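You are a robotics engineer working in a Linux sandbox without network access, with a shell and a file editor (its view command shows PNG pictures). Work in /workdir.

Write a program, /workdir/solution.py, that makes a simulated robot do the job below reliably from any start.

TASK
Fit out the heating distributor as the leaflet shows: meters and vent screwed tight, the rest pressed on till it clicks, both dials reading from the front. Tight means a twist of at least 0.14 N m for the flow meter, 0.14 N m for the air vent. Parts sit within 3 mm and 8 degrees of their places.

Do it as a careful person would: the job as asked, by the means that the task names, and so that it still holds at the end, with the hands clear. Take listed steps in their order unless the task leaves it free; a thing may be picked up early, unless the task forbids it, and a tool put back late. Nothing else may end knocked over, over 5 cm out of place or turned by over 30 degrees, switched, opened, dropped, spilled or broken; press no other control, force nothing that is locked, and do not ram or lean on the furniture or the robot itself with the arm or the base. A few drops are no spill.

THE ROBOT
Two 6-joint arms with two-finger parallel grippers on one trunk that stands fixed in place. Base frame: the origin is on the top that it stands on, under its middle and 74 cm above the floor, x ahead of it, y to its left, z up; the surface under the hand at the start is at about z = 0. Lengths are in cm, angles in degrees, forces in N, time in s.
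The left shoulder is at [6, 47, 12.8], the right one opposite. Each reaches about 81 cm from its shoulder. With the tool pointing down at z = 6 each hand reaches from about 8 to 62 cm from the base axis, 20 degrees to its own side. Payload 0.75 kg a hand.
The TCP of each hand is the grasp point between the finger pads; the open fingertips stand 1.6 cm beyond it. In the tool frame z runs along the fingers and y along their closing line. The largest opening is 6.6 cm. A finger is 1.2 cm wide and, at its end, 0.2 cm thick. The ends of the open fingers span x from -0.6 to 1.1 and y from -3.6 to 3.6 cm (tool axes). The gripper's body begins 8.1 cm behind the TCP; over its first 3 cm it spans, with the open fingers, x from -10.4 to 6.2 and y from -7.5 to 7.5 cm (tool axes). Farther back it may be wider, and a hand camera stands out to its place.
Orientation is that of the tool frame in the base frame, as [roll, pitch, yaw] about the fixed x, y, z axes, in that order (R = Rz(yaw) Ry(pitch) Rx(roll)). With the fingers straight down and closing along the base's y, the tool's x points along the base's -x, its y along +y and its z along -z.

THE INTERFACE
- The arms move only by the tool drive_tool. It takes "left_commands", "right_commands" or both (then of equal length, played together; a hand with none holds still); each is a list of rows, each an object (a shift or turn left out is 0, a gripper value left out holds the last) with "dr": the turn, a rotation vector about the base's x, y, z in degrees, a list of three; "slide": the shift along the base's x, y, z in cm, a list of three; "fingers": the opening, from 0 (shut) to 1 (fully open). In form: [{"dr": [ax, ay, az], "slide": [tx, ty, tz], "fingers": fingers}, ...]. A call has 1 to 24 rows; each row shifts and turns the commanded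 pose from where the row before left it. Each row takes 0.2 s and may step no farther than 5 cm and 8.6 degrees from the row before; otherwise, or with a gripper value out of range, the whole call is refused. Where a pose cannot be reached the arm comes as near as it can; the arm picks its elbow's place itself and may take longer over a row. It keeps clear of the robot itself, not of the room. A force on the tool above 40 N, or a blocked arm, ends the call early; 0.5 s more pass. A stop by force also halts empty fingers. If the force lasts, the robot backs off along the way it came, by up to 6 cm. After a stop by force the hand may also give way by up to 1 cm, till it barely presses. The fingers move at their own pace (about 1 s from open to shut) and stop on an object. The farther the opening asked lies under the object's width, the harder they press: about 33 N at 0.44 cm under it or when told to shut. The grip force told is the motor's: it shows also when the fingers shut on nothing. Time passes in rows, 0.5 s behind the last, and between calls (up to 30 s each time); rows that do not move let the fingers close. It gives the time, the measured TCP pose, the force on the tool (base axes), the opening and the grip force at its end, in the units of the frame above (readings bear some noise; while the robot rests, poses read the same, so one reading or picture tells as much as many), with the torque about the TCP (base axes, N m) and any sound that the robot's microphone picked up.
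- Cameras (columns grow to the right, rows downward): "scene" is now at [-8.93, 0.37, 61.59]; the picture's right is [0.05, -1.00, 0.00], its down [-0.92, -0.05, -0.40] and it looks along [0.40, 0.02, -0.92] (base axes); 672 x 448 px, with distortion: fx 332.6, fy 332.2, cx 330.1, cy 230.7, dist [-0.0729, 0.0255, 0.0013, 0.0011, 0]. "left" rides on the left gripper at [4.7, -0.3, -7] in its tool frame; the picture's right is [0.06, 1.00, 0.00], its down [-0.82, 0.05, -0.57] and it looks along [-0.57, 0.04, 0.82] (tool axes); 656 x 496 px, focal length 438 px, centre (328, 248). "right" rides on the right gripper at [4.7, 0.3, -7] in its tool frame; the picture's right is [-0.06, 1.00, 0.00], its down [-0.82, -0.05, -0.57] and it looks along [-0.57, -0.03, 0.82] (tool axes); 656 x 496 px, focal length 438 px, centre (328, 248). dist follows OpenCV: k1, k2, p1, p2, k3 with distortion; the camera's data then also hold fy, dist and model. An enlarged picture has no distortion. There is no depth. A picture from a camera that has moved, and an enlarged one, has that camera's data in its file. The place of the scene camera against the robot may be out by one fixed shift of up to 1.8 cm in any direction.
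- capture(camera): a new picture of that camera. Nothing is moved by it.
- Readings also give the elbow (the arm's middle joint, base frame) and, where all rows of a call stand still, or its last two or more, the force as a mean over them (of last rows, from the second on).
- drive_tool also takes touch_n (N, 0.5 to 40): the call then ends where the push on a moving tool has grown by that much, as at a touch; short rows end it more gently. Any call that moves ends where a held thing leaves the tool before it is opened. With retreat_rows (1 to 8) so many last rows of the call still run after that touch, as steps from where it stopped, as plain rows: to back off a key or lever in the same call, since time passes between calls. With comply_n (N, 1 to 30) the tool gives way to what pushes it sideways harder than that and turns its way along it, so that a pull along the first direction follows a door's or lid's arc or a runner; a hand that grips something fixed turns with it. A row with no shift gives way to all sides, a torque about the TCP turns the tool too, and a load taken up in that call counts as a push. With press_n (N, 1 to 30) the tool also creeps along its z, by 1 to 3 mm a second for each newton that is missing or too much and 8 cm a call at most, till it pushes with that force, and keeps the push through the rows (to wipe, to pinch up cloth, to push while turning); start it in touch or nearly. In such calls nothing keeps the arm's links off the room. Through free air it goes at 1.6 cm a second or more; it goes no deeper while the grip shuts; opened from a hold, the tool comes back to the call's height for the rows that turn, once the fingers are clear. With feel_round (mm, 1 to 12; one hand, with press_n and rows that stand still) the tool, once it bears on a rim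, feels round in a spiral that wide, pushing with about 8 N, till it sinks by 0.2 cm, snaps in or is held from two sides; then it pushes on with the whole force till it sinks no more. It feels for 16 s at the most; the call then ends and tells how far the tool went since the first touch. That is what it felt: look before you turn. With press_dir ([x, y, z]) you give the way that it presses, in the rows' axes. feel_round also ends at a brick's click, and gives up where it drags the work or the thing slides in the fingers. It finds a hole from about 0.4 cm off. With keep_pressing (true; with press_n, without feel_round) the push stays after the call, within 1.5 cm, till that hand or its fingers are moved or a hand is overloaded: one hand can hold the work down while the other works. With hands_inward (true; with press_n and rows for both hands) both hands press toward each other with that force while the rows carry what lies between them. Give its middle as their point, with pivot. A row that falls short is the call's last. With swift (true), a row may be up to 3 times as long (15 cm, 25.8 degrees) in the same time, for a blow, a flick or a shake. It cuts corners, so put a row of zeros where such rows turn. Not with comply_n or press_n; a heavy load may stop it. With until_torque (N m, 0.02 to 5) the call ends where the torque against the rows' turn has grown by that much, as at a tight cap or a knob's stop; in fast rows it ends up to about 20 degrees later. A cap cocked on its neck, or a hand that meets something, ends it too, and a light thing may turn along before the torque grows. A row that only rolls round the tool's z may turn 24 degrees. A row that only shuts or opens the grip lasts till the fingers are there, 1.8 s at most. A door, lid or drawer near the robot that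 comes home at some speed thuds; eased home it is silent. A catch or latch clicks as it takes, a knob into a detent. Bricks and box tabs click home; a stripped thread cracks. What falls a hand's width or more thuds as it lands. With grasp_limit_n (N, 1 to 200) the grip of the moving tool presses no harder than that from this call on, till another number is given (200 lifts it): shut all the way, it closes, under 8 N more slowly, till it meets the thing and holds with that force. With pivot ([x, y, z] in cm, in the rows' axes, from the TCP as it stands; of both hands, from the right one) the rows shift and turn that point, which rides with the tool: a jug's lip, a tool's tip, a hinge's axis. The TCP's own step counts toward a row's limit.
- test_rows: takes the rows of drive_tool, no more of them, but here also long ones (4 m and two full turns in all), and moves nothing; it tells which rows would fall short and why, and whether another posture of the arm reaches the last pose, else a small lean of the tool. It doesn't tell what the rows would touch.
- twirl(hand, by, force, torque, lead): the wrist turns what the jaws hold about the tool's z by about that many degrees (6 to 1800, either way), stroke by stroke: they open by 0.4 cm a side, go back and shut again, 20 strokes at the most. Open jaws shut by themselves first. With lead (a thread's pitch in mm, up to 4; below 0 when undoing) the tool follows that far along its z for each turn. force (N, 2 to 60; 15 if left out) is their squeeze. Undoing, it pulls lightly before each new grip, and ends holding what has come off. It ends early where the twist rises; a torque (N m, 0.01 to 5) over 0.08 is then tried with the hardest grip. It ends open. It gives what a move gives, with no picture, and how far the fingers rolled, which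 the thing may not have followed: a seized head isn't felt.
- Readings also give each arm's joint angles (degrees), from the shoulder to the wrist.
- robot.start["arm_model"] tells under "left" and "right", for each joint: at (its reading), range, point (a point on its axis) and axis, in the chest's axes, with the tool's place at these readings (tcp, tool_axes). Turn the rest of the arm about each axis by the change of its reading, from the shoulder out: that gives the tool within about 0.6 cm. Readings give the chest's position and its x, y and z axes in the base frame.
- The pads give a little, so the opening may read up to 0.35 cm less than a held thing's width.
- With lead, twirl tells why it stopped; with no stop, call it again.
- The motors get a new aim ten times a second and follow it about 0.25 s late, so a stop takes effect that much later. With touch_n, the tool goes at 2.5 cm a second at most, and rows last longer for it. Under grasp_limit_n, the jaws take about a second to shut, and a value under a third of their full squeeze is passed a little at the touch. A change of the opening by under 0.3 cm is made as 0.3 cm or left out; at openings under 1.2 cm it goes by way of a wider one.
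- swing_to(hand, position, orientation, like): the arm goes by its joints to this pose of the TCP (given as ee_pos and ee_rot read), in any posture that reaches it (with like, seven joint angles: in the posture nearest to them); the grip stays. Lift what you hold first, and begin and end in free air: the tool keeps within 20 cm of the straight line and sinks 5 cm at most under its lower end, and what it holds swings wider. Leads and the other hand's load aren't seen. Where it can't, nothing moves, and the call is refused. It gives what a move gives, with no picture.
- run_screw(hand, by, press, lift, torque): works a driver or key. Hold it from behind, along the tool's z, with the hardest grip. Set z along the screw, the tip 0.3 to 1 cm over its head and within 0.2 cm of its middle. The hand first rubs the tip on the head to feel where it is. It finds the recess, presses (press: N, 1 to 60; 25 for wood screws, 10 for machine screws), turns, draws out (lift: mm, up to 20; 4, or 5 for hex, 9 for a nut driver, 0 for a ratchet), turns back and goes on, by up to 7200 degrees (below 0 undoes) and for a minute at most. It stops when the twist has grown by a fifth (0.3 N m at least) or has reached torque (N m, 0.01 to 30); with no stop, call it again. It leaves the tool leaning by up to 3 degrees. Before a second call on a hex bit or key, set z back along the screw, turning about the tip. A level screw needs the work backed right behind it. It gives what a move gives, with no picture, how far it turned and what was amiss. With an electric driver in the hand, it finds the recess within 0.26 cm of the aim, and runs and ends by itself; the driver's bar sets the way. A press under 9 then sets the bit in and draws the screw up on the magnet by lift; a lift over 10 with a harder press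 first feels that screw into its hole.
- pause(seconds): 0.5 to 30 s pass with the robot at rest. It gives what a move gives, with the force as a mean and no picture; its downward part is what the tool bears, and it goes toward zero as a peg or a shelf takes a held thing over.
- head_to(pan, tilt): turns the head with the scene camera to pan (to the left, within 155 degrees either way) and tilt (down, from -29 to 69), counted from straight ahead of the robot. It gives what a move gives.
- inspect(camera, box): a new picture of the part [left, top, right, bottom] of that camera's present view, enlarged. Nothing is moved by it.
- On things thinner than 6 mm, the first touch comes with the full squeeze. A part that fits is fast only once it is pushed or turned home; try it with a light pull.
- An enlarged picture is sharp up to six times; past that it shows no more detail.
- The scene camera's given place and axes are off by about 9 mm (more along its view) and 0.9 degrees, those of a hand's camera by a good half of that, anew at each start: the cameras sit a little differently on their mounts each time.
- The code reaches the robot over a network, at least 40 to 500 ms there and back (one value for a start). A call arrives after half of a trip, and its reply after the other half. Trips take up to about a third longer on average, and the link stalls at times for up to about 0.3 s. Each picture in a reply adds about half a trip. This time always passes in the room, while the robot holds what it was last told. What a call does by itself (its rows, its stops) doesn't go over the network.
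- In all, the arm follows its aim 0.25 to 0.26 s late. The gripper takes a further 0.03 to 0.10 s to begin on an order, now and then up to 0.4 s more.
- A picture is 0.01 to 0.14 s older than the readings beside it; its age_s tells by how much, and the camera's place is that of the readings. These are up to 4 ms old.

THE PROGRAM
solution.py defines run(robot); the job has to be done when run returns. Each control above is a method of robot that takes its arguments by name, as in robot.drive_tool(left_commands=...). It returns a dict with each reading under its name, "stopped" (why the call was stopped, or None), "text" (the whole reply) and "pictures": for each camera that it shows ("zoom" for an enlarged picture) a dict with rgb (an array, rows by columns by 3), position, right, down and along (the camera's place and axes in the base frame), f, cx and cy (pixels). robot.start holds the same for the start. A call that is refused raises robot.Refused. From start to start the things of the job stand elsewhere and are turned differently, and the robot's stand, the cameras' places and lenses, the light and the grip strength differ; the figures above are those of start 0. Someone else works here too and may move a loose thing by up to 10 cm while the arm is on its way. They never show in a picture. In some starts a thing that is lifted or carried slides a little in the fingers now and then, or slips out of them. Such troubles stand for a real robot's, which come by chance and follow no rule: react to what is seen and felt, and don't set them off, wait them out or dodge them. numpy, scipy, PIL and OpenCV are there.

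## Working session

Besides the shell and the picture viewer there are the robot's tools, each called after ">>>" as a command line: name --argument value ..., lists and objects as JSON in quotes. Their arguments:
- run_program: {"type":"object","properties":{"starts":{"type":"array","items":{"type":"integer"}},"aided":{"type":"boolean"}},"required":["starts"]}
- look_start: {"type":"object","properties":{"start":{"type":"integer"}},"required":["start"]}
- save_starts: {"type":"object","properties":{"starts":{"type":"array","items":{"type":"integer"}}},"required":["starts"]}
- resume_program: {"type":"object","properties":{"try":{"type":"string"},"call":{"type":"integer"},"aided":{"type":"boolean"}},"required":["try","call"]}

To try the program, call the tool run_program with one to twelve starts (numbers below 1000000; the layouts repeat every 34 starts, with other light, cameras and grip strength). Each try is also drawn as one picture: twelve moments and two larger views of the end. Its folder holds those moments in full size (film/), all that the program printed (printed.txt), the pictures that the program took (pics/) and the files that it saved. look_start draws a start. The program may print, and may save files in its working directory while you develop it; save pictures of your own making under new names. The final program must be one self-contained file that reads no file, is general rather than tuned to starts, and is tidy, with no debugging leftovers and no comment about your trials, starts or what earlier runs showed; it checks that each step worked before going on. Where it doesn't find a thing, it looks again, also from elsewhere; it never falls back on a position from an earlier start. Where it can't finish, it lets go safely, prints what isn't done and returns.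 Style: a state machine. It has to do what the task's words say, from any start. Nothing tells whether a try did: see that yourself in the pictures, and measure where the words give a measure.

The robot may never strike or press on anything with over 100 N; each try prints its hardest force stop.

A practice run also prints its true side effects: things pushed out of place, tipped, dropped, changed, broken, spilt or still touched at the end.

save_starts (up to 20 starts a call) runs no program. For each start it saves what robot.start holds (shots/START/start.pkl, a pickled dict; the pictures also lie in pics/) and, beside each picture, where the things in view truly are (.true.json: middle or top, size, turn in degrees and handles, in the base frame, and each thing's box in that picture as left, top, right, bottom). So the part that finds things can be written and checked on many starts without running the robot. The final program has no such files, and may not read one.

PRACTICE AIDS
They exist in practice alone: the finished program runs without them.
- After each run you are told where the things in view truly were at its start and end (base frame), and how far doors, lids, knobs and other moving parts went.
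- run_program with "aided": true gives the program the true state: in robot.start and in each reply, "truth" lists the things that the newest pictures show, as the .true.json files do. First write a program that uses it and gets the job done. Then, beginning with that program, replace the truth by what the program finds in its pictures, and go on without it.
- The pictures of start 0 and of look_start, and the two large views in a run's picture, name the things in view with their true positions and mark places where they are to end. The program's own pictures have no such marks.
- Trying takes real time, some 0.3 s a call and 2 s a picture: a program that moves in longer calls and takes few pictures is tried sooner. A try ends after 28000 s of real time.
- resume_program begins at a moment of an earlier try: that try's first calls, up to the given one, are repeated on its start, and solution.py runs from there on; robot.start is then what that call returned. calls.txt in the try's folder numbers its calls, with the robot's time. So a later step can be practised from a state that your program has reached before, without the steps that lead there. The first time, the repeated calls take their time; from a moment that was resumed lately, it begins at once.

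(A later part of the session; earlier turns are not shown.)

```bash
cd /workdir && cat src/f_finding.py src/c_vision.py
```

```text
# ------------------------------------------------------------- finding things

BOARD_COLOUR, TABLE_COLOUR = np.array([150, 128, 102]), np.array([190, 154, 106])
PLAN_CELL, STAMP_CELL = 0.4, 0.25
PLAN = grid(np.arange(-8, 72, PLAN_CELL), np.arange(-66, 66, PLAN_CELL))

Sighting = namedtuple("Sighting", "kind pose support agreement share evidence")


def plan_at(height):
    return np.dstack([PLAN, np.full(PLAN.shape[:2], height)])


def paints_of(colours):
    """How much each colour looks like each paint, from 0 to 1."""
    r, g, b = np.moveaxis(np.log(np.maximum(colours, 0) + 12), -1, 0)
    warmth = g - b
    redness = r - g - 0.04 - 0.5 * warmth
    red = ramp(redness, 0.15, 0.35) * ramp(warmth, 0.6, 0.45)
    blue = ramp(warmth, -0.12, -0.25)
    plain = ramp(warmth, 0.18, 0.08) * (1 - blue) * (1 - red)
    black = ramp(g, 4.5, 4.2) * ramp(warmth, 0.35, 0.2) * (1 - blue) * (1 - red)
    return {"red": red, "blue": blue, "black": black,
            "orange": ramp(redness, 0.06, 0.14) * ramp(warmth, 0.35, 0.5),
            "brass": ramp(warmth, 0.42, 0.55) * ramp(redness, 0.15, 0.08),
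            "white": plain * ramp(g, 4.0, 4.7),
            "grey": plain * ramp(g, 3.5, 3.9) * ramp(g, 5.8, 5.4),
            "hollow": 0.3 + 0.7 * np.maximum(plain, black),
            "clear": 0.3 + 0.7 * np.maximum(np.maximum(plain, black), red)}


def balance(view, bench, others):
    """Takes out the picture's brightness and colour cast, going by the board and the table."""
    points = view.at_height(grid(*(np.linspace(4, n - 5, 45) for n in view.size)), BOARD_TOP)
    local = place(inverse(bench), points)[..., :2]
    seen = view.bare(points, others) & np.all((local > TABLE_LOW) & (local < TABLE_HIGH), -1)
    board = np.all(np.abs(local) < BOARD_HALF, -1)
    if np.sum(seen & board) > 150:
        seen &= board
    if seen.sum() > 20:
        ratios = view.sample(points) / np.where(board[..., None], BOARD_COLOUR, TABLE_COLOUR)
        ratios = np.log(ratios[seen] + 0.01)
        view.gain *= np.exp(np.median(ratios - ratios[:, 1:2], 0) + np.percentile(ratios[:, 1], 60))


def find_site(view, marks, yaws):
    """Where on the table a pattern of painted marks fits best, and how well."""
    maps = {(point[2], paint): None for point, paint, _ in marks}
    for height, paint in maps:
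        shown = paints_of(view.sample(plan_at(height)))[paint]
        maps[height, paint] = np.pad(cv2.GaussianBlur(shown, (0, 0), 0.8), 120)
    best, (rows, columns) = (0, None), PLAN.shape[:2]
    for yaw in yaws:
        score = np.zeros((rows, columns), np.float32)
        for point, paint, weight in marks:
            i, j = np.round(place(about(2, yaw), point)[:2] / PLAN_CELL).astype(int) + 120
            score += weight * maps[point[2], paint][i:i + rows, j:j + columns]
        if score.max() > best[0]:
            best = score.max(), pose((*PLAN.reshape(-1, 2)[score.argmax()], 0)) @ about(2, yaw)
    return best[1], best[0] / sum(max(weight, 0) for _, _, weight in marks)


def paints_seen(kind, eye, points):
    """The paint and the distance of a part on each line of sight, in the part's own frame; no paint beside it."""
    met = kind.solid.meet(eye, unit(points.reshape(-1, 3) - eye)).reshape(*points.shape[:-1], -1)
    return np.where(np.isfinite(met.min(-1)), kind.solid.paints[met.argmin(-1)], ""), met.min(-1)


@functools.cache
def stamp_of(kind, slant):
    """A part's paints and a rim round them, seen with its axis at this slant from the line of sight."""
    count = 2 * int((kind.solid.size + 0.5) / STAMP_CELL)
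    steps = np.arange(-count, count + 1) * STAMP_CELL / 2
    to_part = pose(kind.solid.middle) @ about(1, -slant)
    points = place(to_part, np.pad(grid(steps, steps), ((0, 0), (0, 0), (0, 1))))
    seen, _ = paints_seen(kind, place(to_part, -40 * Z), points)
    rim = cv2.dilate((seen != "").astype(np.uint8), np.ones((7, 7))) > (seen != "")
    layers = np.dstack([*(seen == paint for paint in np.unique(kind.solid.paints)), rim])
    return cv2.GaussianBlur(layers.astype(np.float32), (0, 0), 0.8)


@functools.cache
def resting_axes(kind):
    """Directions that a resting part's axis may have, and how likely each is."""
    found = [(about(2, heading) @ about(1, tilt), weight) for tilts, weight in zip(kind.tilts, (1, 0.9))
             for tilt in tilts
             for heading in np.linspace(0, 360, max(1, round(30 * np.sin(np.radians(tilt)))), endpoint=False)]
    return np.array([frame[:3, 2] for frame, _ in found]), np.array([weight for _, weight in found])


def blobs(view, kinds, bench, others):
    """Places where a kind's telling paint shows, with the kind."""
    if not kinds:
        return
    points = plan_at(2.5)
    local = place(inverse(bench), points)[..., :2]
    wanted = np.all((local > TABLE_LOW) & (local < TABLE_HIGH - [4, 2]), -1)
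    wanted &= length(points - view.eye) < min(view.focal / 8.5, view.eye[2] / 0.45)
    wanted[wanted] = view.bare(points[wanted], others)
    shown = paints_of(view.sample(points))
    wanted = cv2.erode(wanted.astype(np.float32), np.ones((3, 3)))
    for kind in kinds:
        paint, width = shown[kind.paint] * wanted, 0.75 * kind.radius / PLAN_CELL
        near, far = (cv2.GaussianBlur(paint, (0, 0), sigma) for sigma in (width, 2.5 * width))
        area = (near - far) * 12 * (width * PLAN_CELL) ** 2
        peaks = (area > kind.area) & (area == cv2.dilate(area, np.ones((7, 7))))
        found = list(points[peaks][np.argsort(-area[peaks])][:16])
        for hole in kind.holes:
            point = view.at_height(view.pixels(place(bench, hole + kind.solid.middle)), 2.5)
            if wanted.ravel()[length(points - point).argmin()] and all(length(point - other) > 1.5 for other in found):
                found.append(point)
        yield from ((kind, point) for point in found)


def likely_poses(view, kind, point, others):
    """Poses of a part near a point whose paints match the picture's; their depth is still open."""
    count = int((kind.solid.size + 0.5) / STAMP_CELL)
    points, axes = view.across(point, count * STAMP_CELL + 2, STAMP_CELL)
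    fine = view.across(point, count * STAMP_CELL + 2, STAMP_CELL / 2)[0]
    shown = paints_of(view.sample(fine))
    layers = np.dstack([*(2 * shown[paint] - 1 for paint in np.unique(kind.solid.paints)), -0.6 * shown[kind.paint]])
    layers = cv2.pyrDown(layers) * view.bare(points, others)[..., None]
    directions, weights = resting_axes(kind)
    size, stamps = 2 * count + 1, []
    for direction in directions @ axes:
        matrix = cv2.getRotationMatrix2D((2.0 * count,) * 2, float(bearing(direction)), 0.5) - [0, 0, count]
        stamps.append(cv2.warpAffine(stamp_of(kind, 6 * round(angle(direction, Z) / 6)), matrix, (size, size)))
    windows = np.lib.stride_tricks.sliding_window_view(layers, stamps[0].shape)
    scores = windows.reshape(-1, stamps[0].size) @ np.reshape(stamps, (len(stamps), -1)).T * STAMP_CELL ** 2
    middles = points[count:-count, count:-count].reshape(-1, 3)[scores.argmax(0)]
    scores, found = scores.max(0) * weights, []
    least = max(0.6 * kind.area, 0.7 * scores.max())
    count, apart = (6, 13) if kind.height < 2 else (3, 25)
    while len(found) < count:
        best = np.argmax(scores if found else scores * (weights == 1))
        if scores[best] > least:
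            found.append(along_axis(middles[best], directions[best]) @ pose(-kind.solid.middle))
            scores[angle(directions, directions[best]) < (apart if len(found) > 1 else 10)] = 0
        elif scores.max() > least:
            weights = np.ones_like(weights)
        else:
            break
    return found


def at_rest(view, kind, frame, bench, ground):
    """A pose slid along the line of sight to where the part lies on the ground or stands in a rack's hole."""
    ray = unit(place(frame, kind.solid.middle) - view.eye)
    down, drops = ray / -ray[2], np.arange(-4, 4, 0.25)
    room = ground.headroom(place(frame, kind.solid.skin(0.5)) + drops[:, None, None] * down, -0.2)
    drops = list((drops + np.minimum(room, 0.25))[:-1][(room[:-1] >= 0) & (room[1:] < 0)])
    for hole in kind.holes:
        if angle(frame[:3, 2], Z) < 15 and length(np.cross(place(bench, hole + kind.solid.middle) - view.eye, ray)) < 0.8:
            drops.append(frame[2, 3] - hole[2])
    return [shifted(frame, drop * down) for drop in drops]


def judged(view, kind, fit, others, in_front=False):
    """A fit with how much of the part shows and how well the paints agree.

    Unless it is known to be `in_front` of them, it gets no credit for pixels that other bodies may fill.
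    """
    points, _ = view.across(place(fit.pose, kind.solid.middle), kind.solid.size, 0.2)
    to_part = inverse(fit.pose)
    paints, depths = paints_seen(kind, place(to_part, view.eye), place(to_part, points))
    seen = paints != ""
    whole = seen.sum()
    points[seen] = view.eye + unit(points[seen] - view.eye) * depths[seen, None]
    seen[seen] = (view.shows if in_front else view.bare)(points[seen], others)
    shown = paints_of(view.sample(points))
    agreed = sum(shown[paint][seen & (paints == paint)].sum() for paint in np.unique(kind.solid.paints))
    agreement = agreed / max(seen.sum(), 1)
    evidence = seen.sum() * 0.04 * (2 * agreement - 1) * fit.support
    return Sighting(kind, fit.pose, fit.support, agreement, seen.sum() / max(whole, 1), evidence)


def oddness(kind, frame):
    """How many degrees a part's tilt is from the usual ones."""
    return np.abs(np.subtract(kind.tilts[0], angle(frame[:3, 2], Z))).min()


def quality(sighting):
    odd = np.interp(oddness(sighting.kind, sighting.pose), (4, 12, 90), (0, 0.04, 0.15))
    return sighting.support + sighting.agreement - 0.2 * (1 - sighting.share) - odd


def believable(sighting):
    return sighting.share > 0.3 and sighting.support > 0.52 and quality(sighting) > 1.25


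def merit(sighting):
    return sighting.evidence * (quality(sighting) - 0.8)


def sight(view, kind, point, bench, ground, others):
    """The best explanation of a blob as a part of this kind."""
    found, coarse = [], max(2.0, 0.22 * view.scale(point))
    for guess in likely_poses(view, kind, point, others):
        prior = certainty([0.5, 0.5, 0.2, *[3 if angle(guess[:3, 2], Z) < 1 else 7] * 3])
        for frame in at_rest(view, kind, guess, bench, ground):
            frame = view.refine(kind.solid, frame, prior, others, widths=coarse * np.array([1, 0.7, 0.45])).pose
            frame = min(at_rest(view, kind, frame, bench, ground), key=lambda rest: abs(rest[2, 3] - frame[2, 3]),
                        default=frame)
            fit = view.refine(kind.solid, frame, prior, others, widths=(0.35 * coarse + 0.7, 1, 1))
            edge_on = abs(angle(fit.pose[:3, 2], point - view.eye) - 90) < 25
            if not (kind is RING and edge_on and oddness(kind, fit.pose) > 50):
                found.append(judged(view, kind, fit, others))
    return max(filter(believable, found), key=merit, default=None)


def find_parts(view, kinds, bench, ground, others):
    """Parts in a view, the plainest first, each accounting for pixels that none before it has."""
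    taken, others = [], list(others)
    for group in ((METER, VENT, COLLAR, ACTUATOR, RED_DIAL, BLUE_DIAL), (RING,)):
        found = [sight(view, kind, point, bench, ground, others)
                 for kind, point in blobs(view, [kind for kind in group if kind in kinds], bench, others)]
        for sighting in sorted(filter(None, found), key=merit, reverse=True):
            if believable(judged(view, sighting.kind, sighting, others)):
                taken.append(sighting)
                others.append(Body(sighting.kind.solid, sighting.pose))
    return taken


def faced(view, kind, frame, others=()):
    """A dial's pose turned so that y points to the top of its print, or None if that can't be read."""
    bearings, radii = np.arange(0, 360, 2.0), np.arange(0.15, 1.3, 0.05)
    points = place(frame, radii[:, None, None] * about(2, bearings)[:, :3, 0] + Z * kind.height)
    if angle(frame[:3, 2], view.eye - points[0, 0]) > 68 or view.bare(points, others).mean() < 0.93:
        return None
    ink = -np.log(view.sample(points) + 12)
    ink -= np.percentile(ink, 30, axis=1, keepdims=True)
    stroke = np.sum(ink[radii < 0.72].mean(2) * radii[radii < 0.72, None], 0)
    needle = bearings[stroke.argmax()]
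    if stroke[np.abs(wrap(bearings - needle)) > 40].max() > 0.75 * stroke.max():
        return None
    numbers = ink[radii > 0.8].mean((0, 2)) * (np.abs(wrap(bearings - needle)) > 30)
    phase = np.degrees(np.angle(np.sum(numbers * np.exp(6j * np.radians(bearings - needle))))) / 6
    return frame @ about(2, needle + phase - NEEDLE) if abs(phase) < 15 else None


# ------------------------------------------------------------------ pictures

Fit = namedtuple("Fit", "pose support count information")


def redrawn(picture, focal, centre, size):
    """A picture as a lens without distortion would have taken it."""
    lens = np.array([[picture["f"], 0, picture["cx"] - 0.5],
                     [0, picture.get("fy", picture["f"]), picture["cy"] - 0.5], [0, 0, 1]])
    ideal = np.array([[focal, 0, centre[0]], [0, focal, centre[1]], [0, 0, 1]])
    maps = cv2.initUndistortRectifyMap(lens, np.array(picture.get("dist", [0] * 5), float), None, ideal,
                                       tuple(size), cv2.CV_32FC1)
    return cv2.remap(picture["rgb"], *maps, cv2.INTER_CUBIC)


def mosaic(whole, tiles, zoom=2.7):
    """One sharp picture from a plain one and enlargements of it, matched in exposure."""
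    focal = whole["f"] * zoom
    corners = np.array([(np.array(corner) - (tile["cx"], tile["cy"])) * focal / tile["f"]
                        for tile in tiles for corner in ((0, 0), tile["rgb"].shape[1::-1])])
    centre, size = -corners.min(0), np.ptp(corners, axis=0).astype(int)
    rough = redrawn(whole, focal, centre, size)
    sharp = rough.astype(np.float32)
    for tile in tiles:
        part = redrawn(tile, focal, centre, size)
        inside = cv2.erode(part.any(2).astype(np.uint8), np.ones((5, 5))) > 0
        a, b = rough[inside][::7].astype(float), part[inside][::7].astype(float)
        fair = (np.minimum(a, b).min(1) > 20) & (np.maximum(a, b).max(1) < 250)
        sharp[inside] = part[inside] * np.median(a[fair] / b[fair], 0)
    return {"rgb": sharp, "f": focal, "cx": centre[0] + 0.5, "cy": centre[1] + 0.5}


class View:
    """A picture and the true pose of its camera."""

    def __init__(self, picture, camera, source=None):
        self.rgb, self.camera = picture["rgb"], camera
        self.source = source    # the camera's name and what the robot told of its place
        self.riders = []        # bodies that block the view, in the camera's frame
        self.focal = picture["f"]
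        self.centre = np.array([picture["cx"], picture["cy"]], float) - 0.5
        if np.any(picture.get("dist", 0)):
            self.rgb = redrawn(picture, self.focal, self.centre, self.rgb.shape[1::-1])
        self.size = np.array(self.rgb.shape[1::-1])
        self.colours = cv2.GaussianBlur(self.rgb.astype(np.float32), (0, 0), 0.7)
        self.tone = np.log(self.colours + 25)
        self.gain = np.ones(3, np.float32)

    @property
    def eye(self):
        return self.camera[:3, 3]

    @property
    def blockers(self):
        return [Body(solid, self.camera @ frame) for solid, frame in self.riders]

    def pixels(self, points):
        local = place(inverse(self.camera), points)
        return local[..., :2] / np.maximum(local[..., 2:], 1e-3) * self.focal + self.centre

    def rays(self, pixels):
        flat = (np.asarray(pixels, float) - self.centre) / self.focal
        return unit(np.concatenate([flat, np.ones_like(flat[..., :1])], -1)) @ self.camera[:3, :3].T

    def at_height(self, pixels, height):
        rays = self.rays(pixels)
        return self.eye + rays * ((height - self.eye[2]) / np.minimum(rays[..., 2], -1e-3))[..., None]

    def scale(self, point):
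        """Pixels per cm at a point."""
        return self.focal / max((point - self.eye) @ self.camera[:3, 2], 1.0)

    def shows(self, points, others=(), border=4):
        pixels, span = self.pixels(points), length(points - self.eye)
        seen = np.all((pixels > border) & (pixels < self.size - 1 - border), 1)
        rays = unit(points[seen] - self.eye)
        seen[seen] = first_hit([*self.blockers, *others], self.eye, rays) > span[seen] - 0.25
        return seen

    def sample(self, points):
        """The colours at an array of points, in rows and columns."""
        return cv2.remap(self.colours, self.pixels(points).astype(np.float32), None, cv2.INTER_LINEAR) / self.gain

    def bare(self, points, others):
        """Whether the lines of sight through these points are in the picture and meet none of the bodies."""
        flat = points.reshape(-1, 3)
        pixels = self.pixels(flat)
        seen = np.all((pixels > 2) & (pixels < self.size - 3), 1)
        seen[seen] = np.isinf(first_hit([*self.blockers, *others], self.eye, unit(flat[seen] - self.eye)))
        return seen.reshape(points.shape[:-1])

    def across(self, point, reach, spacing):
        """A square grid of points round this one, facing the camera, and the grid's axes."""
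        axes = turn_between(self.camera[:3, 2], unit(point - self.eye)) @ self.camera[:3, :3]
        steps = np.arange(-round(reach / spacing), round(reach / spacing) + 1) * spacing
        return point + grid(steps, steps) @ axes[:, :2].T, axes

    def open_edges(self, solid, frame, others):
        """The edge samples of a solid that nothing hides, in the solid's own frame."""
        eye = place(inverse(frame), self.eye)
        points, tangents = solid.edges(eye)
        seen = self.shows(place(frame, points), others)
        points, tangents = points[seen], tangents[seen]
        seen = solid.depth(eye, unit(points - eye)) > length(points - eye) - 0.25
        return points[seen], tangents[seen]

    def outline(self, frame, points, tangents):
        """Pixels and normals of edge samples, and how a twist moves them along the normals."""
        world = place(frame, points)
        pixels = self.pixels(world)
        run = unit(self.pixels(place(frame, points + 1e-3 * tangents)) - pixels)
        normals = np.c_[-run[:, 1], run[:, 0]]
        depth = (world - self.eye) @ self.camera[:3, 2]
        slope = np.c_[normals * self.focal, -np.sum(normals * (pixels - self.centre), 1)]
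        slope = slope @ self.camera[:3, :3].T / depth[:, None]
        return pixels, normals, np.c_[slope, np.radians(np.cross(world - frame[:3, 3], slope))]

    def steps_across(self, pixels, normals, reach):
        """Offsets and weights of the colour steps along each normal."""
        offsets = np.arange(-reach - 2, reach + 3)
        side, strip = np.c_[normals[:, 1], -normals[:, 0]], 0
        for k in (-1.5, 0, 1.5):
            grid = (pixels + k * side)[:, None] + offsets[None, :, None] * normals[:, None]
            strip = strip + cv2.remap(self.tone, grid.astype(np.float32), None, cv2.INTER_LINEAR,
                                      borderMode=cv2.BORDER_REPLICATE)
        step = length(strip[:, 2:] - strip[:, :-2]) / 6
        a, b, c = step[:, :-2], step[:, 1:-1], step[:, 2:]
        peak = (b >= a) & (b > c)
        fine = np.where(peak, 0.5 * (a - c) / np.minimum(a - 2 * b + c, -1e-9), 0)
        return offsets[2:-2] + fine, np.where(peak, b ** 2 / (b ** 2 + 0.05 ** 2), 0)

    def refine(self, solid, expected, prior, others=(), start=None, widths=(3, 2, 1.4, 1, 1)):
        """Draws the solid's edges onto the picture's, held to the expected pose by the prior."""
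        frame = expected if start is None else start
        for stage, width in enumerate(widths):
            if stage in (0, len(widths) - 2):
                points, tangents = self.open_edges(solid, frame, others)
                if len(points) < 15:
                    return Fit(frame, 0.0, 0, np.zeros((6, 6)))
            pixels, normals, motion = self.outline(frame, points, tangents)
            offsets, weights = self.steps_across(pixels, normals, int(2.5 * width + 2))
            astray, twist = twist_to(expected, frame), np.zeros(6)
            for _ in range(5):
                pull = weights * np.exp(-0.5 * ((offsets - (motion @ twist)[:, None]) / width) ** 2)
                total = pull.sum(1)
                weighted = motion.T * (total / (total + 0.3) / (6 * width ** 2))
                information = weighted @ motion
                aims = np.sum(pull * offsets, 1) / (total + 1e-9)
                twist = np.linalg.solve(information + prior, weighted @ aims - prior @ astray)
            frame = nudged(frame, twist)
        return Fit(frame, np.minimum(total, 1).mean(), len(points), information)

    def guesses(self, solid, frame, others, reach, spins=(0,), zooms=(1,)):
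        """Poses near this one whose edges best match the picture's edge directions."""
        points, tangents = self.open_edges(solid, frame, others)
        if len(points) < 15:
            return []
        small = cv2.pyrDown(self.tone)
        gx, gy = cv2.Sobel(small, -1, 1, 0) / 8, cv2.Sobel(small, -1, 0, 1) / 8
        grain = np.dstack([np.sum(gx * gx - gy * gy, 2), np.sum(2 * gx * gy, 2)])
        grain = cv2.GaussianBlur(grain / (length(grain)[..., None] + 0.06 ** 2), (0, 0), 1.0)
        reach, rim = int(reach / 2) + 1, 30
        grain = np.pad(grain.astype(np.float32), [(reach + rim,) * 2] * 2 + [(0, 0)])
        middle = place(frame, points).mean(0)
        ray, found = middle - self.eye, []
        for spin, zoom in itertools.product(spins, zooms):
            trial = pose(self.eye + ray * zoom, turn(unit(ray) * spin)) @ shifted(frame, -middle)
            pixels, normals, _ = self.outline(trial, points, tangents)
            cells = np.clip(np.round(pixels / 2).astype(int) + rim, 0, self.size // 2 + 2 * rim - 1)
            low, high = cells.min(0), cells.max(0) + 1
            stamp = np.zeros((*(high - low)[::-1], 2), np.float32)
            np.add.at(stamp, tuple((cells - low).T[::-1]),
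                      np.c_[normals[:, 0] ** 2 - normals[:, 1] ** 2, 2 * normals[:, 0] * normals[:, 1]])
            window = grain[low[1]:high[1] + 2 * reach, low[0]:high[0] + 2 * reach]
            _, best, _, where = cv2.minMaxLoc(cv2.matchTemplate(window, stamp, cv2.TM_CCORR))
            aim = self.rays(self.pixels(middle) + 2.0 * (np.array(where) - reach))
            found.append((best, pose(self.eye, turn_between(unit(ray), aim)) @ shifted(trial, -self.eye)))
        return [guess for _, guess in sorted(found, key=lambda pair: -pair[0])[:3]]

    def locate(self, solid, expected, prior, others=(), start=None):
        """Fits a solid, searching as widely as the prior leaves open."""
        points, tangents = self.open_edges(solid, expected, others)
        if len(points) < 15:
            return Fit(expected, 0.0, 0, np.zeros((6, 6)))
        motion, spread = self.outline(expected, points, tangents)[2], np.linalg.inv(prior)
        reach = 2 * np.sqrt(np.percentile(np.sum(motion @ spread * motion, 1), 80))
        starts = [expected if start is None else start]
        if reach > 6 and start is None:
            wide = reach > 40
            starts += self.guesses(solid, expected, others, min(reach, 120),
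                                   (-6, -4, -2, 0, 2, 4, 6) if wide else (0,), (0.96, 1, 1.04) if wide else (1,))
        fits = [self.refine(solid, expected, prior, others, start) for start in starts]
        return max(fits, key=lambda fit: fit.support * min(1, fit.count / len(points)))
```

```bash
cd /workdir && cat src/d_kinematics.py dev/hook.py dev/cfg.py
```

```text
# ---------------------------------------------------------------- kinematics
# Joints: waist, shoulder, elbow, forearm roll, wrist pitch, wrist roll.

HANDS = ("left", "right")
SHOULDER = {"left": np.array([6, 47, 12.8]), "right": np.array([6, -47, 12.8])}
UPPER_ARM, FOREARM, HAND_LENGTH, UPPER_ARM_BEND = 30.585, 30.0, 19.97, 11.227
WRIST_REACH = 60.05
JOINT_LOW = np.array([-170, -98, 22, -165, 8, -168])
JOINT_HIGH = np.array([170, 66, 172, 165, 121, 168])
POINTING_DOWN = about(1, 180)


def links(hand, joints):
    """The poses of elbow, wrist and tool, for one set of joint angles or many."""
    q = np.moveaxis(np.asarray(joints, float), -1, 0)
    elbow = pose(SHOULDER[hand]) @ about(2, q[0]) @ about(1, q[1] + UPPER_ARM_BEND) @ pose(Z * UPPER_ARM)
    wrist = elbow @ about(1, q[2] - 90 - UPPER_ARM_BEND) @ pose(X * FOREARM) @ about(0, q[3])
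    return elbow, wrist, wrist @ about(1, q[4] + 90) @ about(2, q[5]) @ pose(Z * HAND_LENGTH)


def tool_at(hand, joints):
    return links(hand, joints)[2]


def joints_for(hand, tool):
    """The elbow-up joint angles for tool poses; out of reach, the elbow comes out straight."""
    wrist = tool[..., :3, 3] - HAND_LENGTH * tool[..., :3, 2] - SHOULDER[hand]
    span = length(wrist)
    rise = np.arccos(np.clip((UPPER_ARM ** 2 + span ** 2 - FOREARM ** 2) / (2 * UPPER_ARM * span), -1, 1))
    fold = np.arccos(np.clip((span ** 2 - UPPER_ARM ** 2 - FOREARM ** 2) / (2 * UPPER_ARM * FOREARM), -1, 1))
    waist = bearing(wrist)
    shoulder = angle(wrist, Z) - np.degrees(rise) - UPPER_ARM_BEND
    elbow = np.degrees(fold) + UPPER_ARM_BEND
    rest = np.swapaxes(about(2, waist) @ about(1, shoulder + elbow), -1, -2) @ tool
    roll = np.degrees(np.arctan2(rest[..., 1, 2], rest[..., 0, 2]))
    pitch = np.degrees(np.arccos(np.clip(rest[..., 2, 2], -1, 1)))
    spin = np.degrees(np.arctan2(rest[..., 2, 1], -rest[..., 2, 0]))
    return np.stack([waist, shoulder, elbow, roll, pitch, spin], -1)


def joint_margins(joints):
    return np.minimum(joints - JOINT_LOW, JOINT_HIGH - joints)


def within_reach(hand, tool):
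    """A tool pose, leaned outward about its TCP if the wrist can't get there otherwise."""
    out = tool[:3, 3] - SHOULDER[hand]
    widest = (out @ out + HAND_LENGTH ** 2 - WRIST_REACH ** 2) / (2 * length(out) * HAND_LENGTH)
    excess = angle(tool[:3, 2], out) - np.degrees(np.arccos(np.clip(widest, -1, 1)))
    return nudged(tool, np.r_[0, 0, 0, unit(np.cross(tool[:3, 2], out)) * max(excess, 0)])


def joints_toward(hand, tool):
    """Joint angles for a tool pose, or for one near it that the arm can take up."""
    return np.clip(joints_for(hand, within_reach(hand, tool)), JOINT_LOW, JOINT_HIGH)


def straight(hand, start, goal):
    """Joint angles that lead the tool along a straight line."""
    twist = twist_to(start, goal)
    count = int(max(length(twist[:3]) / 2, length(twist[3:]) / 7)) + 1
    return [joints_toward(hand, nudged(start, twist * (k + 1) / count)) for k in range(count)]


def jacobian(hand, joints):
    """The tool's twist per degree of each joint."""
    tools = tool_at(hand, joints + np.vstack([np.zeros(6), np.eye(6) * 0.01]))
    return np.array([twist_to(tools[0], tool) for tool in tools[1:]]).T / 0.01


def read_pose(reply, hand):
    axes = Rotation.from_euler("xyz", reply[hand + "_ee_rot"], degrees=True).as_matrix()
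    return pose(reply[hand + "_ee_pos"], axes)


def camera_pose(picture):
    u, _, vt = np.linalg.svd(np.array([picture["right"], picture["down"], picture["along"]]).T)
    return pose(picture["position"], u @ vt)


# --------------------------------------------------------------- calibration

class Calibration:
    """A Kalman filter over what is unknown at a start, fed by pictures of known shapes.

    Its state holds each arm's joint offsets and camera mount error, the scene camera's
    error, and the x, y and yaw of the distributor and of the bench.
    """

    OFFSETS = {"left": slice(0, 6), "right": slice(6, 12)}
    MOUNT = {"left": slice(12, 18), "right": slice(18, 24), "scene": slice(24, 30)}
    SITE = {DISTRIBUTOR: slice(30, 33), BENCH: slice(33, 36)}
    NOISE = {DISTRIBUTOR: np.diag(np.square([0.02, 0.02, 0.03, 0.07, 0.07, 0.07])),
             BENCH: np.diag(np.square([0.1, 0.1, 0.15, 0.3, 0.3, 0.2]))}

    def __init__(self, start):
        joints, mount = [0.7, 0.7, 0.8, 2.2, 2.2, 2.5], [0.5] * 3 + [0.35] * 3
        self.state = np.zeros(36)
        self.spread = np.diag(np.square(joints * 2 + mount * 2 + [1.2] * 3 + [0.7] * 3 + [2.0] * 6))
        self.nominal = {hand: inverse(read_pose(start, hand)) @ camera_pose(start["pictures"][hand])
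                        for hand in HANDS}

    def offsets(self, hand):
        return self.state[self.OFFSETS[hand]]

    def mount(self, hand, state=None):
        return nudged(self.nominal[hand], (self.state if state is None else state)[self.MOUNT[hand]])

    def camera(self, name, told, state=None):
        """A camera's true pose from its arm's read joints or, for the scene camera, its told pose."""
        state = self.state if state is None else state
        if name == "scene":
            return told @ nudged(np.eye(4), state[self.MOUNT[name]])
        return tool_at(name, told + state[self.OFFSETS[name]]) @ self.mount(name, state)

    def site(self, solid, state=None):
        x, y, yaw = (self.state if state is None else state)[self.SITE[solid]]
        return pose((x, y, 0)) @ about(2, yaw)

    def set_site(self, solid, frame, doubt):
        index = self.SITE[solid]
        self.state[index] = *frame[:2, 3], bearing(frame[:3, 0])
        self.spread[index] = self.spread[:, index] = 0
        self.loosen(solid, doubt)

    def loosen(self, solid, doubt):
        """Allows for a solid having shifted by about this much."""
        self.spread[self.SITE[solid], self.SITE[solid]] += np.diag(np.square([doubt, doubt, 2 * doubt]))

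    def slopes(self, predict, state):
        base = predict(state)
        turns = np.array([predict(state + step) for step in np.eye(len(state)) * 1e-4])
        spin = Rotation.from_matrix(turns[:, :3, :3] @ base[:3, :3].T).as_rotvec(degrees=True)
        return base, np.c_[turns[:, :3, 3] - base[:3, 3], spin].T / 1e-4

    def observe(self, view, solid, predict, noise, others=(), least=0.55, start=None):
        """Fits a solid whose apparent pose depends on the state, and learns from the fit."""
        expected, slopes = self.slopes(predict, self.state)
        prior = np.linalg.inv(4 * (slopes @ self.spread @ slopes.T + noise))
        fit = view.locate(solid, expected, prior, others, start)
        if fit.support < least or fit.count < 100:
            return None
        noise = noise + np.linalg.inv(fit.information + 1e-3 * np.eye(6))
        state = self.state
        for _ in range(3):
            surprise = twist_to(expected, fit.pose) + slopes @ (state - self.state)
            weight = np.linalg.inv(slopes @ self.spread @ slopes.T + noise)
            gain = self.spread @ slopes.T @ weight
            state, shrink = self.state + gain @ surprise, gain @ slopes
            if np.abs(gain @ surprise).max() < 0.2:
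                break
            expected, slopes = self.slopes(predict, state)
        if surprise @ weight @ surprise > (200 if fit.support > 0.68 and fit.count > 500 else 40):
            return None
        self.state, self.spread = state, self.spread - shrink @ self.spread
        self.spread = (self.spread + self.spread.T) / 2
        return fit

    def see(self, view, solid, others=()):
        """Learns from the distributor or the bench in a view, and gives its pose as that view has it."""
        camera = view.camera
        to_origin = lever(self.site(solid)[:3, 3] - view.at_height(view.centre, PORT_TOP))
        fit = self.observe(view, solid,
                           lambda state: camera @ inverse(self.camera(*view.source, state)) @ self.site(solid, state),
                           to_origin @ self.NOISE[solid] @ to_origin.T, others)
        view.camera = self.camera(*view.source)
        return fit and fit._replace(pose=view.camera @ inverse(camera) @ fit.pose)

    def view(self, picture, name, told, opening=None):
        view = View(picture, self.camera(name, told), (name, told))
        if name != "scene":
            view.riders = finger_bodies(inverse(self.mount(name)), opening)
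        return view

    def see_fingers(self, picture, hand):
        """Learns the camera's place on the hand from the edges of the dark, open fingers."""
        view = View(picture, self.mount(hand))
        points, tangents = OPEN_FINGER_EDGES.points[::9], OPEN_FINGER_EDGES.tangents[::9]
        pixels, normals, _ = view.outline(np.eye(4), points, tangents)
        normals *= np.where(view.bare(view.eye + view.rays(pixels + 40 * normals), finger_bodies(np.eye(4), FULL_OPENING)),
                            1, -1)[:, None]
        slopes = np.dstack(np.gradient(cv2.GaussianBlur(view.tone.mean(2), (0, 0), 4), axis=(1, 0)))
        slopes = np.pad(slopes / (length(slopes)[..., None] + 0.03), ((1, 1), (1, 1), (0, 0)))
        shifts = np.array(list(itertools.product(np.arange(-2.1, 2.11, 0.12), repeat=3)))
        pixels = np.clip(view.pixels(points + shifts[:, None]) + 1.5, 0, view.size + 1).astype(int)
        best = shifts[np.sum(slopes[pixels[..., 1], pixels[..., 0]] * normals, (1, 2)).argmax()]
        start = view.refine(OPEN_FINGER_EDGES, pose(best), certainty([0.3] * 6), widths=(8, 6, 4, 2)).pose
        return self.observe(view, OPEN_FINGER_EDGES, lambda state: view.camera @ inverse(self.mount(hand, state)),
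                            np.diag(np.square([0.02, 0.02, 0.04, 0.2, 0.2, 0.2])), least=0.8, start=start)




# ======== dev hook
import os, sys, time, traceback, resource
np.set_printoptions(precision=2, suppress=True, linewidth=200)
LOG = open('log.txt', 'w')
def log(*a): print(*a, file=LOG, flush=True)
class Spy:
    def __init__(s, r): s.r = r; s.start = r.start; s.Refused = r.Refused; s.n = 0; s.t = 0; s.truth = r.start.get('truth'); s.last = r.start; s.said = ''
    def __getattr__(s, name):
        def call(**k):
            x = getattr(s.r, name)(**k); s.n += 1; s.t = x.get('time_s', s.t); s.truth = x.get('truth', s.truth)
            if 'left_width' in x: s.last = x
            extra = [l for l in x['text'].split('\n') if l.strip() and not l.startswith(('left_', 'right_', 'time_s', 'chest', 'head pan', 'stops so far', 'left joints', 'right joints'))]
            extra = [l for l in extra if 'joints allow a turn' not in l]
            if extra and (name == 'drive_tool' or x.get('heard')): log('  #%d' % s.n, name, '|'.join(extra)[:300])
            return x
        return call
J = [None]
def rel_truth(kind, p):
    R = J[0].robot
    if not R.truth: return ''
    D = [t for t in R.truth if t['name'] == 'heating distributor'][0]; G = J[0].calibration.site(DISTRIBUTOR) @ inverse(pose([*D['centre'][:2], 0]) @ about(2, D['yaw']))
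    L = [t for t in R.truth if t['name'] == kind.name and length(place(G, t['centre']) - p) < 2]
    return ' TRUE %s tilt %s yaw %s z %s' % (place(G, L[0]['centre']) - p, L[0]['tilt'], L[0]['yaw'], L[0]['foot_top_z']) if L else ''
def draw(v, solid, T, img, col, others=()):
    P, _ = v.open_edges(solid, T, others)
    for u in v.pixels(place(T, P))[::2]: cv2.circle(img, (int(u[0] * 16), int(u[1] * 16)), 10, col, -1, cv2.LINE_AA, 4)
def snap(view, tag):
    W = J[0].world; img = np.clip(view.rgb / max(1, view.gain[1]) if view.source[0] == 'scene' else view.rgb, 0, 255).astype(np.uint8)
    if view.source[0] == 'scene':
        for p in W.parts: draw(view, p.kind.solid, W.pose_of(p), img, (0, 255, 0))
    else:
        p = J[0].part
        if p: draw(view, p.kind.solid, W.pose_of(p), img, (0, 255, 0), W.occluders([p]))
    cv2.putText(img, '%d %s' % (J[0].robot.n, tag), (5, 22), 0, 0.7, (255, 255, 0), 2); cv2.imwrite('v%04d.jpg' % J[0].robot.n, img[..., ::-1], [cv2.IMWRITE_JPEG_QUALITY, 80])
def wrap_(cls, name, after=None, before=None):
    f = getattr(cls, name)
    @functools.wraps(f)
    def g(self, *a, **k):
        c = before(self, *a, **k) if before else None
        r = f(self, *a, **k)
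        if after: after(self, r, c, *a, **k)
        return r
    setattr(cls, name, g)
def head(name):
    def b(j):
        p = j.part; s = j.stance
        log('%s #%d t%.0f cpu%.0f' % (name.upper(), j.robot.n, j.robot.t, time.process_time()), j.task and (j.task[0].name, j.task[1]), j.arm.hand, 'sb%.1f' % j.setbacks[j.task],
            *(['at', j.world.middle_of(p), 'tilt %.0f' % angle(j.world.pose_of(p)[:3, 2], Z), 'cost %.1f' % s.cost, s.hand, 'slant %.0f' % angle(s.tool[:3, 2], -Z), 'open %.1f' % s.opening, 'elbow %.0f' % joints_for(s.hand, s.tool)[2]] if p and s and s.tool is not None and name in ('approach', 'pick', 'perch', 'set_down', 'press_on_top') else []))
    return b
for n in 'get_bearings choose search approach lost pick carry put_away set_down perch press turn screw face recover finish inspect_work press_on_top nudge try_pull'.split():
    if hasattr(Job, n): wrap_(Job, n, before=head(n))
LAST = [None]
_judged = judged
def judged(*a, **k):
    LAST[0] = r = _judged(*a, **k); return r
def sq(s): return 'sup %.2f agr %.2f shr %.2f' % (s.support, s.agreement, s.share) if s else '-'
def a_spot(W, r, c, view, part, *a, **k):
    if part is J[0].part:
        f = W.pose_of(part); log('   spot #%d' % J[0].robot.n, r, sq(LAST[0]), 'moved', W.middle_of(part) - c[0], '%.0f' % angle(f[:3, 2], c[1]), 'tilt %.0f' % angle(f[:3, 2], Z), *(['seat', part.pose[:3, 3] - part.kind.seats[part.seat]] if part.seat is not None else []), rel_truth(part.kind, W.middle_of(part))); snap(view, 'spot %s' % r)
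wrap_(World, 'spot', a_spot, lambda W, view, part, *a, **k: (W.middle_of(part), W.pose_of(part)[:3, 2]))
def a_prep(W, r, c, view):
    d = twist_to(c, W.distributor)
    if r and (length(d[:3]) > 0.15 or r.support < 0.6): log('   D', '%.2f' % r.support, r.count, d)
    if not r and length(J[0].arm.tool[:3, 3] - W.distributor[:3, 3]) < 22 and J[0].arm.tool[2, 3] > 10: log('   D none')
wrap_(World, 'prepare', a_prep, lambda W, view: W.distributor)
def a_surv(W, r, c, view, kinds=KINDS, **k):
    if view.source[0] == 'scene' or len(W.parts) != c: log('   survey', view.source[0], [len(W.loose(k)) for k in ALL], 'missing', [W.missing(k) for k in ALL]); snap(view, 'survey')
wrap_(World, 'survey', a_surv, lambda W, *a, **k: len(W.parts))
def a_hold(j, r, c, view, slack):
    a, b = inverse(c), inverse(j.grasp); m = j.part.kind.grip.height * Z
    log('   hold #%d' % j.robot.n, r, sq(LAST[0]), 'moved', place(b, m) - place(a, m), 'turn %.1f' % angle(a[:3, 2], b[:3, 2]), 'grip', place(b, m), 'w %.2f' % j.arm.opening, rel_truth(j.part.kind, j.world.middle_of(j.part))); snap(view, 'hold %s' % r)
wrap_(Job, 'check_hold', a_hold, lambda j, *a: j.grasp)
def armstate(a):
    r = J[0].robot.last; return 'F %s T %s w %.2f/%.0f' % (r[a.hand + '_force'], r[a.hand + '_torque'], a.opening, r[a.hand + '_gripper_force'])
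def seatstate(j):
    T = inverse(j.plan.seat) @ j.arm.tool @ inverse(j.grasp); return 'rel %s %s' % (T[:3, 3], np.degrees(T[:2, 2]))
wrap_(Arm, 'glide', lambda a, r, c, *g, **k: k.get('free') is False and log('   down #%d' % J[0].robot.n, twist_to(g[-1], a.tool)[:3], seatstate(J[0]) if J[0].grasp is not None and length(J[0].offset()) < 4 else '', armstate(a)))
wrap_(Arm, 'push', lambda a, r, c, goal, force, point: log('   push', force[2], seatstate(J[0]) if J[0].grasp is not None else twist_to(goal, a.tool), armstate(a)))
wrap_(Arm, 'fingers', lambda a, r, c, o, **k: o == 0 and log('   shut #%d' % J[0].robot.n, 'tool moved', twist_to(c, a.tool)[:3], armstate(a)), lambda a, *x, **k: a.tool)
wrap_(Arm, 'settle', lambda a, r, c, goal, tol, *x, **k: tol < 0.5 and log('   settle', J[0].robot.n - c, twist_to(a.tool, goal)[:3]), lambda *x, **k: J[0].robot.n)
wrap_(Job, 'sweep', lambda j, r, c, frame, grasp, start, end, *a, **k: j.grasp is not None and log('   sweep %.0f>%.0f' % (start, end), 'turned %.0f' % j.part.turned, 'off', twist_to(frame @ about(2, end) @ grasp, j.arm.tool)[:3], armstate(j.arm)))
wrap_(Job, 'misturn', lambda j, r, c, view: (log('   misturn', r), snap(view, 'misturn %s' % r)))
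wrap_(Job, 'after', before=lambda j, state, m: log('MISHAP #%d' % j.robot.n, state.__name__, m))
LAGS = []
wrap_(Arm, 'follow', lambda a, r, c, path, *x, **k: k.get('free', True) and LAGS.append((a.hand, path[-1], a.joints, c)), lambda a, *x, **k: a.joints)
ALL = KINDS
def run(robot):
    import pickle, glob
    cfg = {}; exec(open('/workdir/dev/cfg.py').read(), globals(), cfg)
    start = next((int(f.split('/')[-2]) for f in glob.glob('/workdir/shots/*/start.pkl') if cfg['ONLY'].get(int(f.split('/')[-2])) and pickle.load(open(f, 'rb'))['pictures']['scene']['f'] == robot.start['pictures']['scene']['f']), None)
    J[0] = job = Job(Spy(robot))
    if start is not None:
        keep = cfg['ONLY'][start]
        for k in ALL:
            for i in range(len(k.seats)):
                if k not in keep and (k, i) not in keep: job.setbacks[k, i] = 99
    try: job.run()
    except Exception: log(traceback.format_exc()); print('CRASH', traceback.format_exc()[-400:])
    log('END #%d t%.0f cpu%.0f mem%d' % (job.robot.n, job.robot.t, time.process_time(), resource.getrusage(resource.RUSAGE_SELF).ru_maxrss / 1024), job.calibration.state)
    pickle.dump(LAGS, open('lags.pkl', 'wb'))
ONLY={s:[(RING,i),(ACTUATOR,i)] for s,i in ((0,2),(2,1),(3,0),(6,1),(13,0))}
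```

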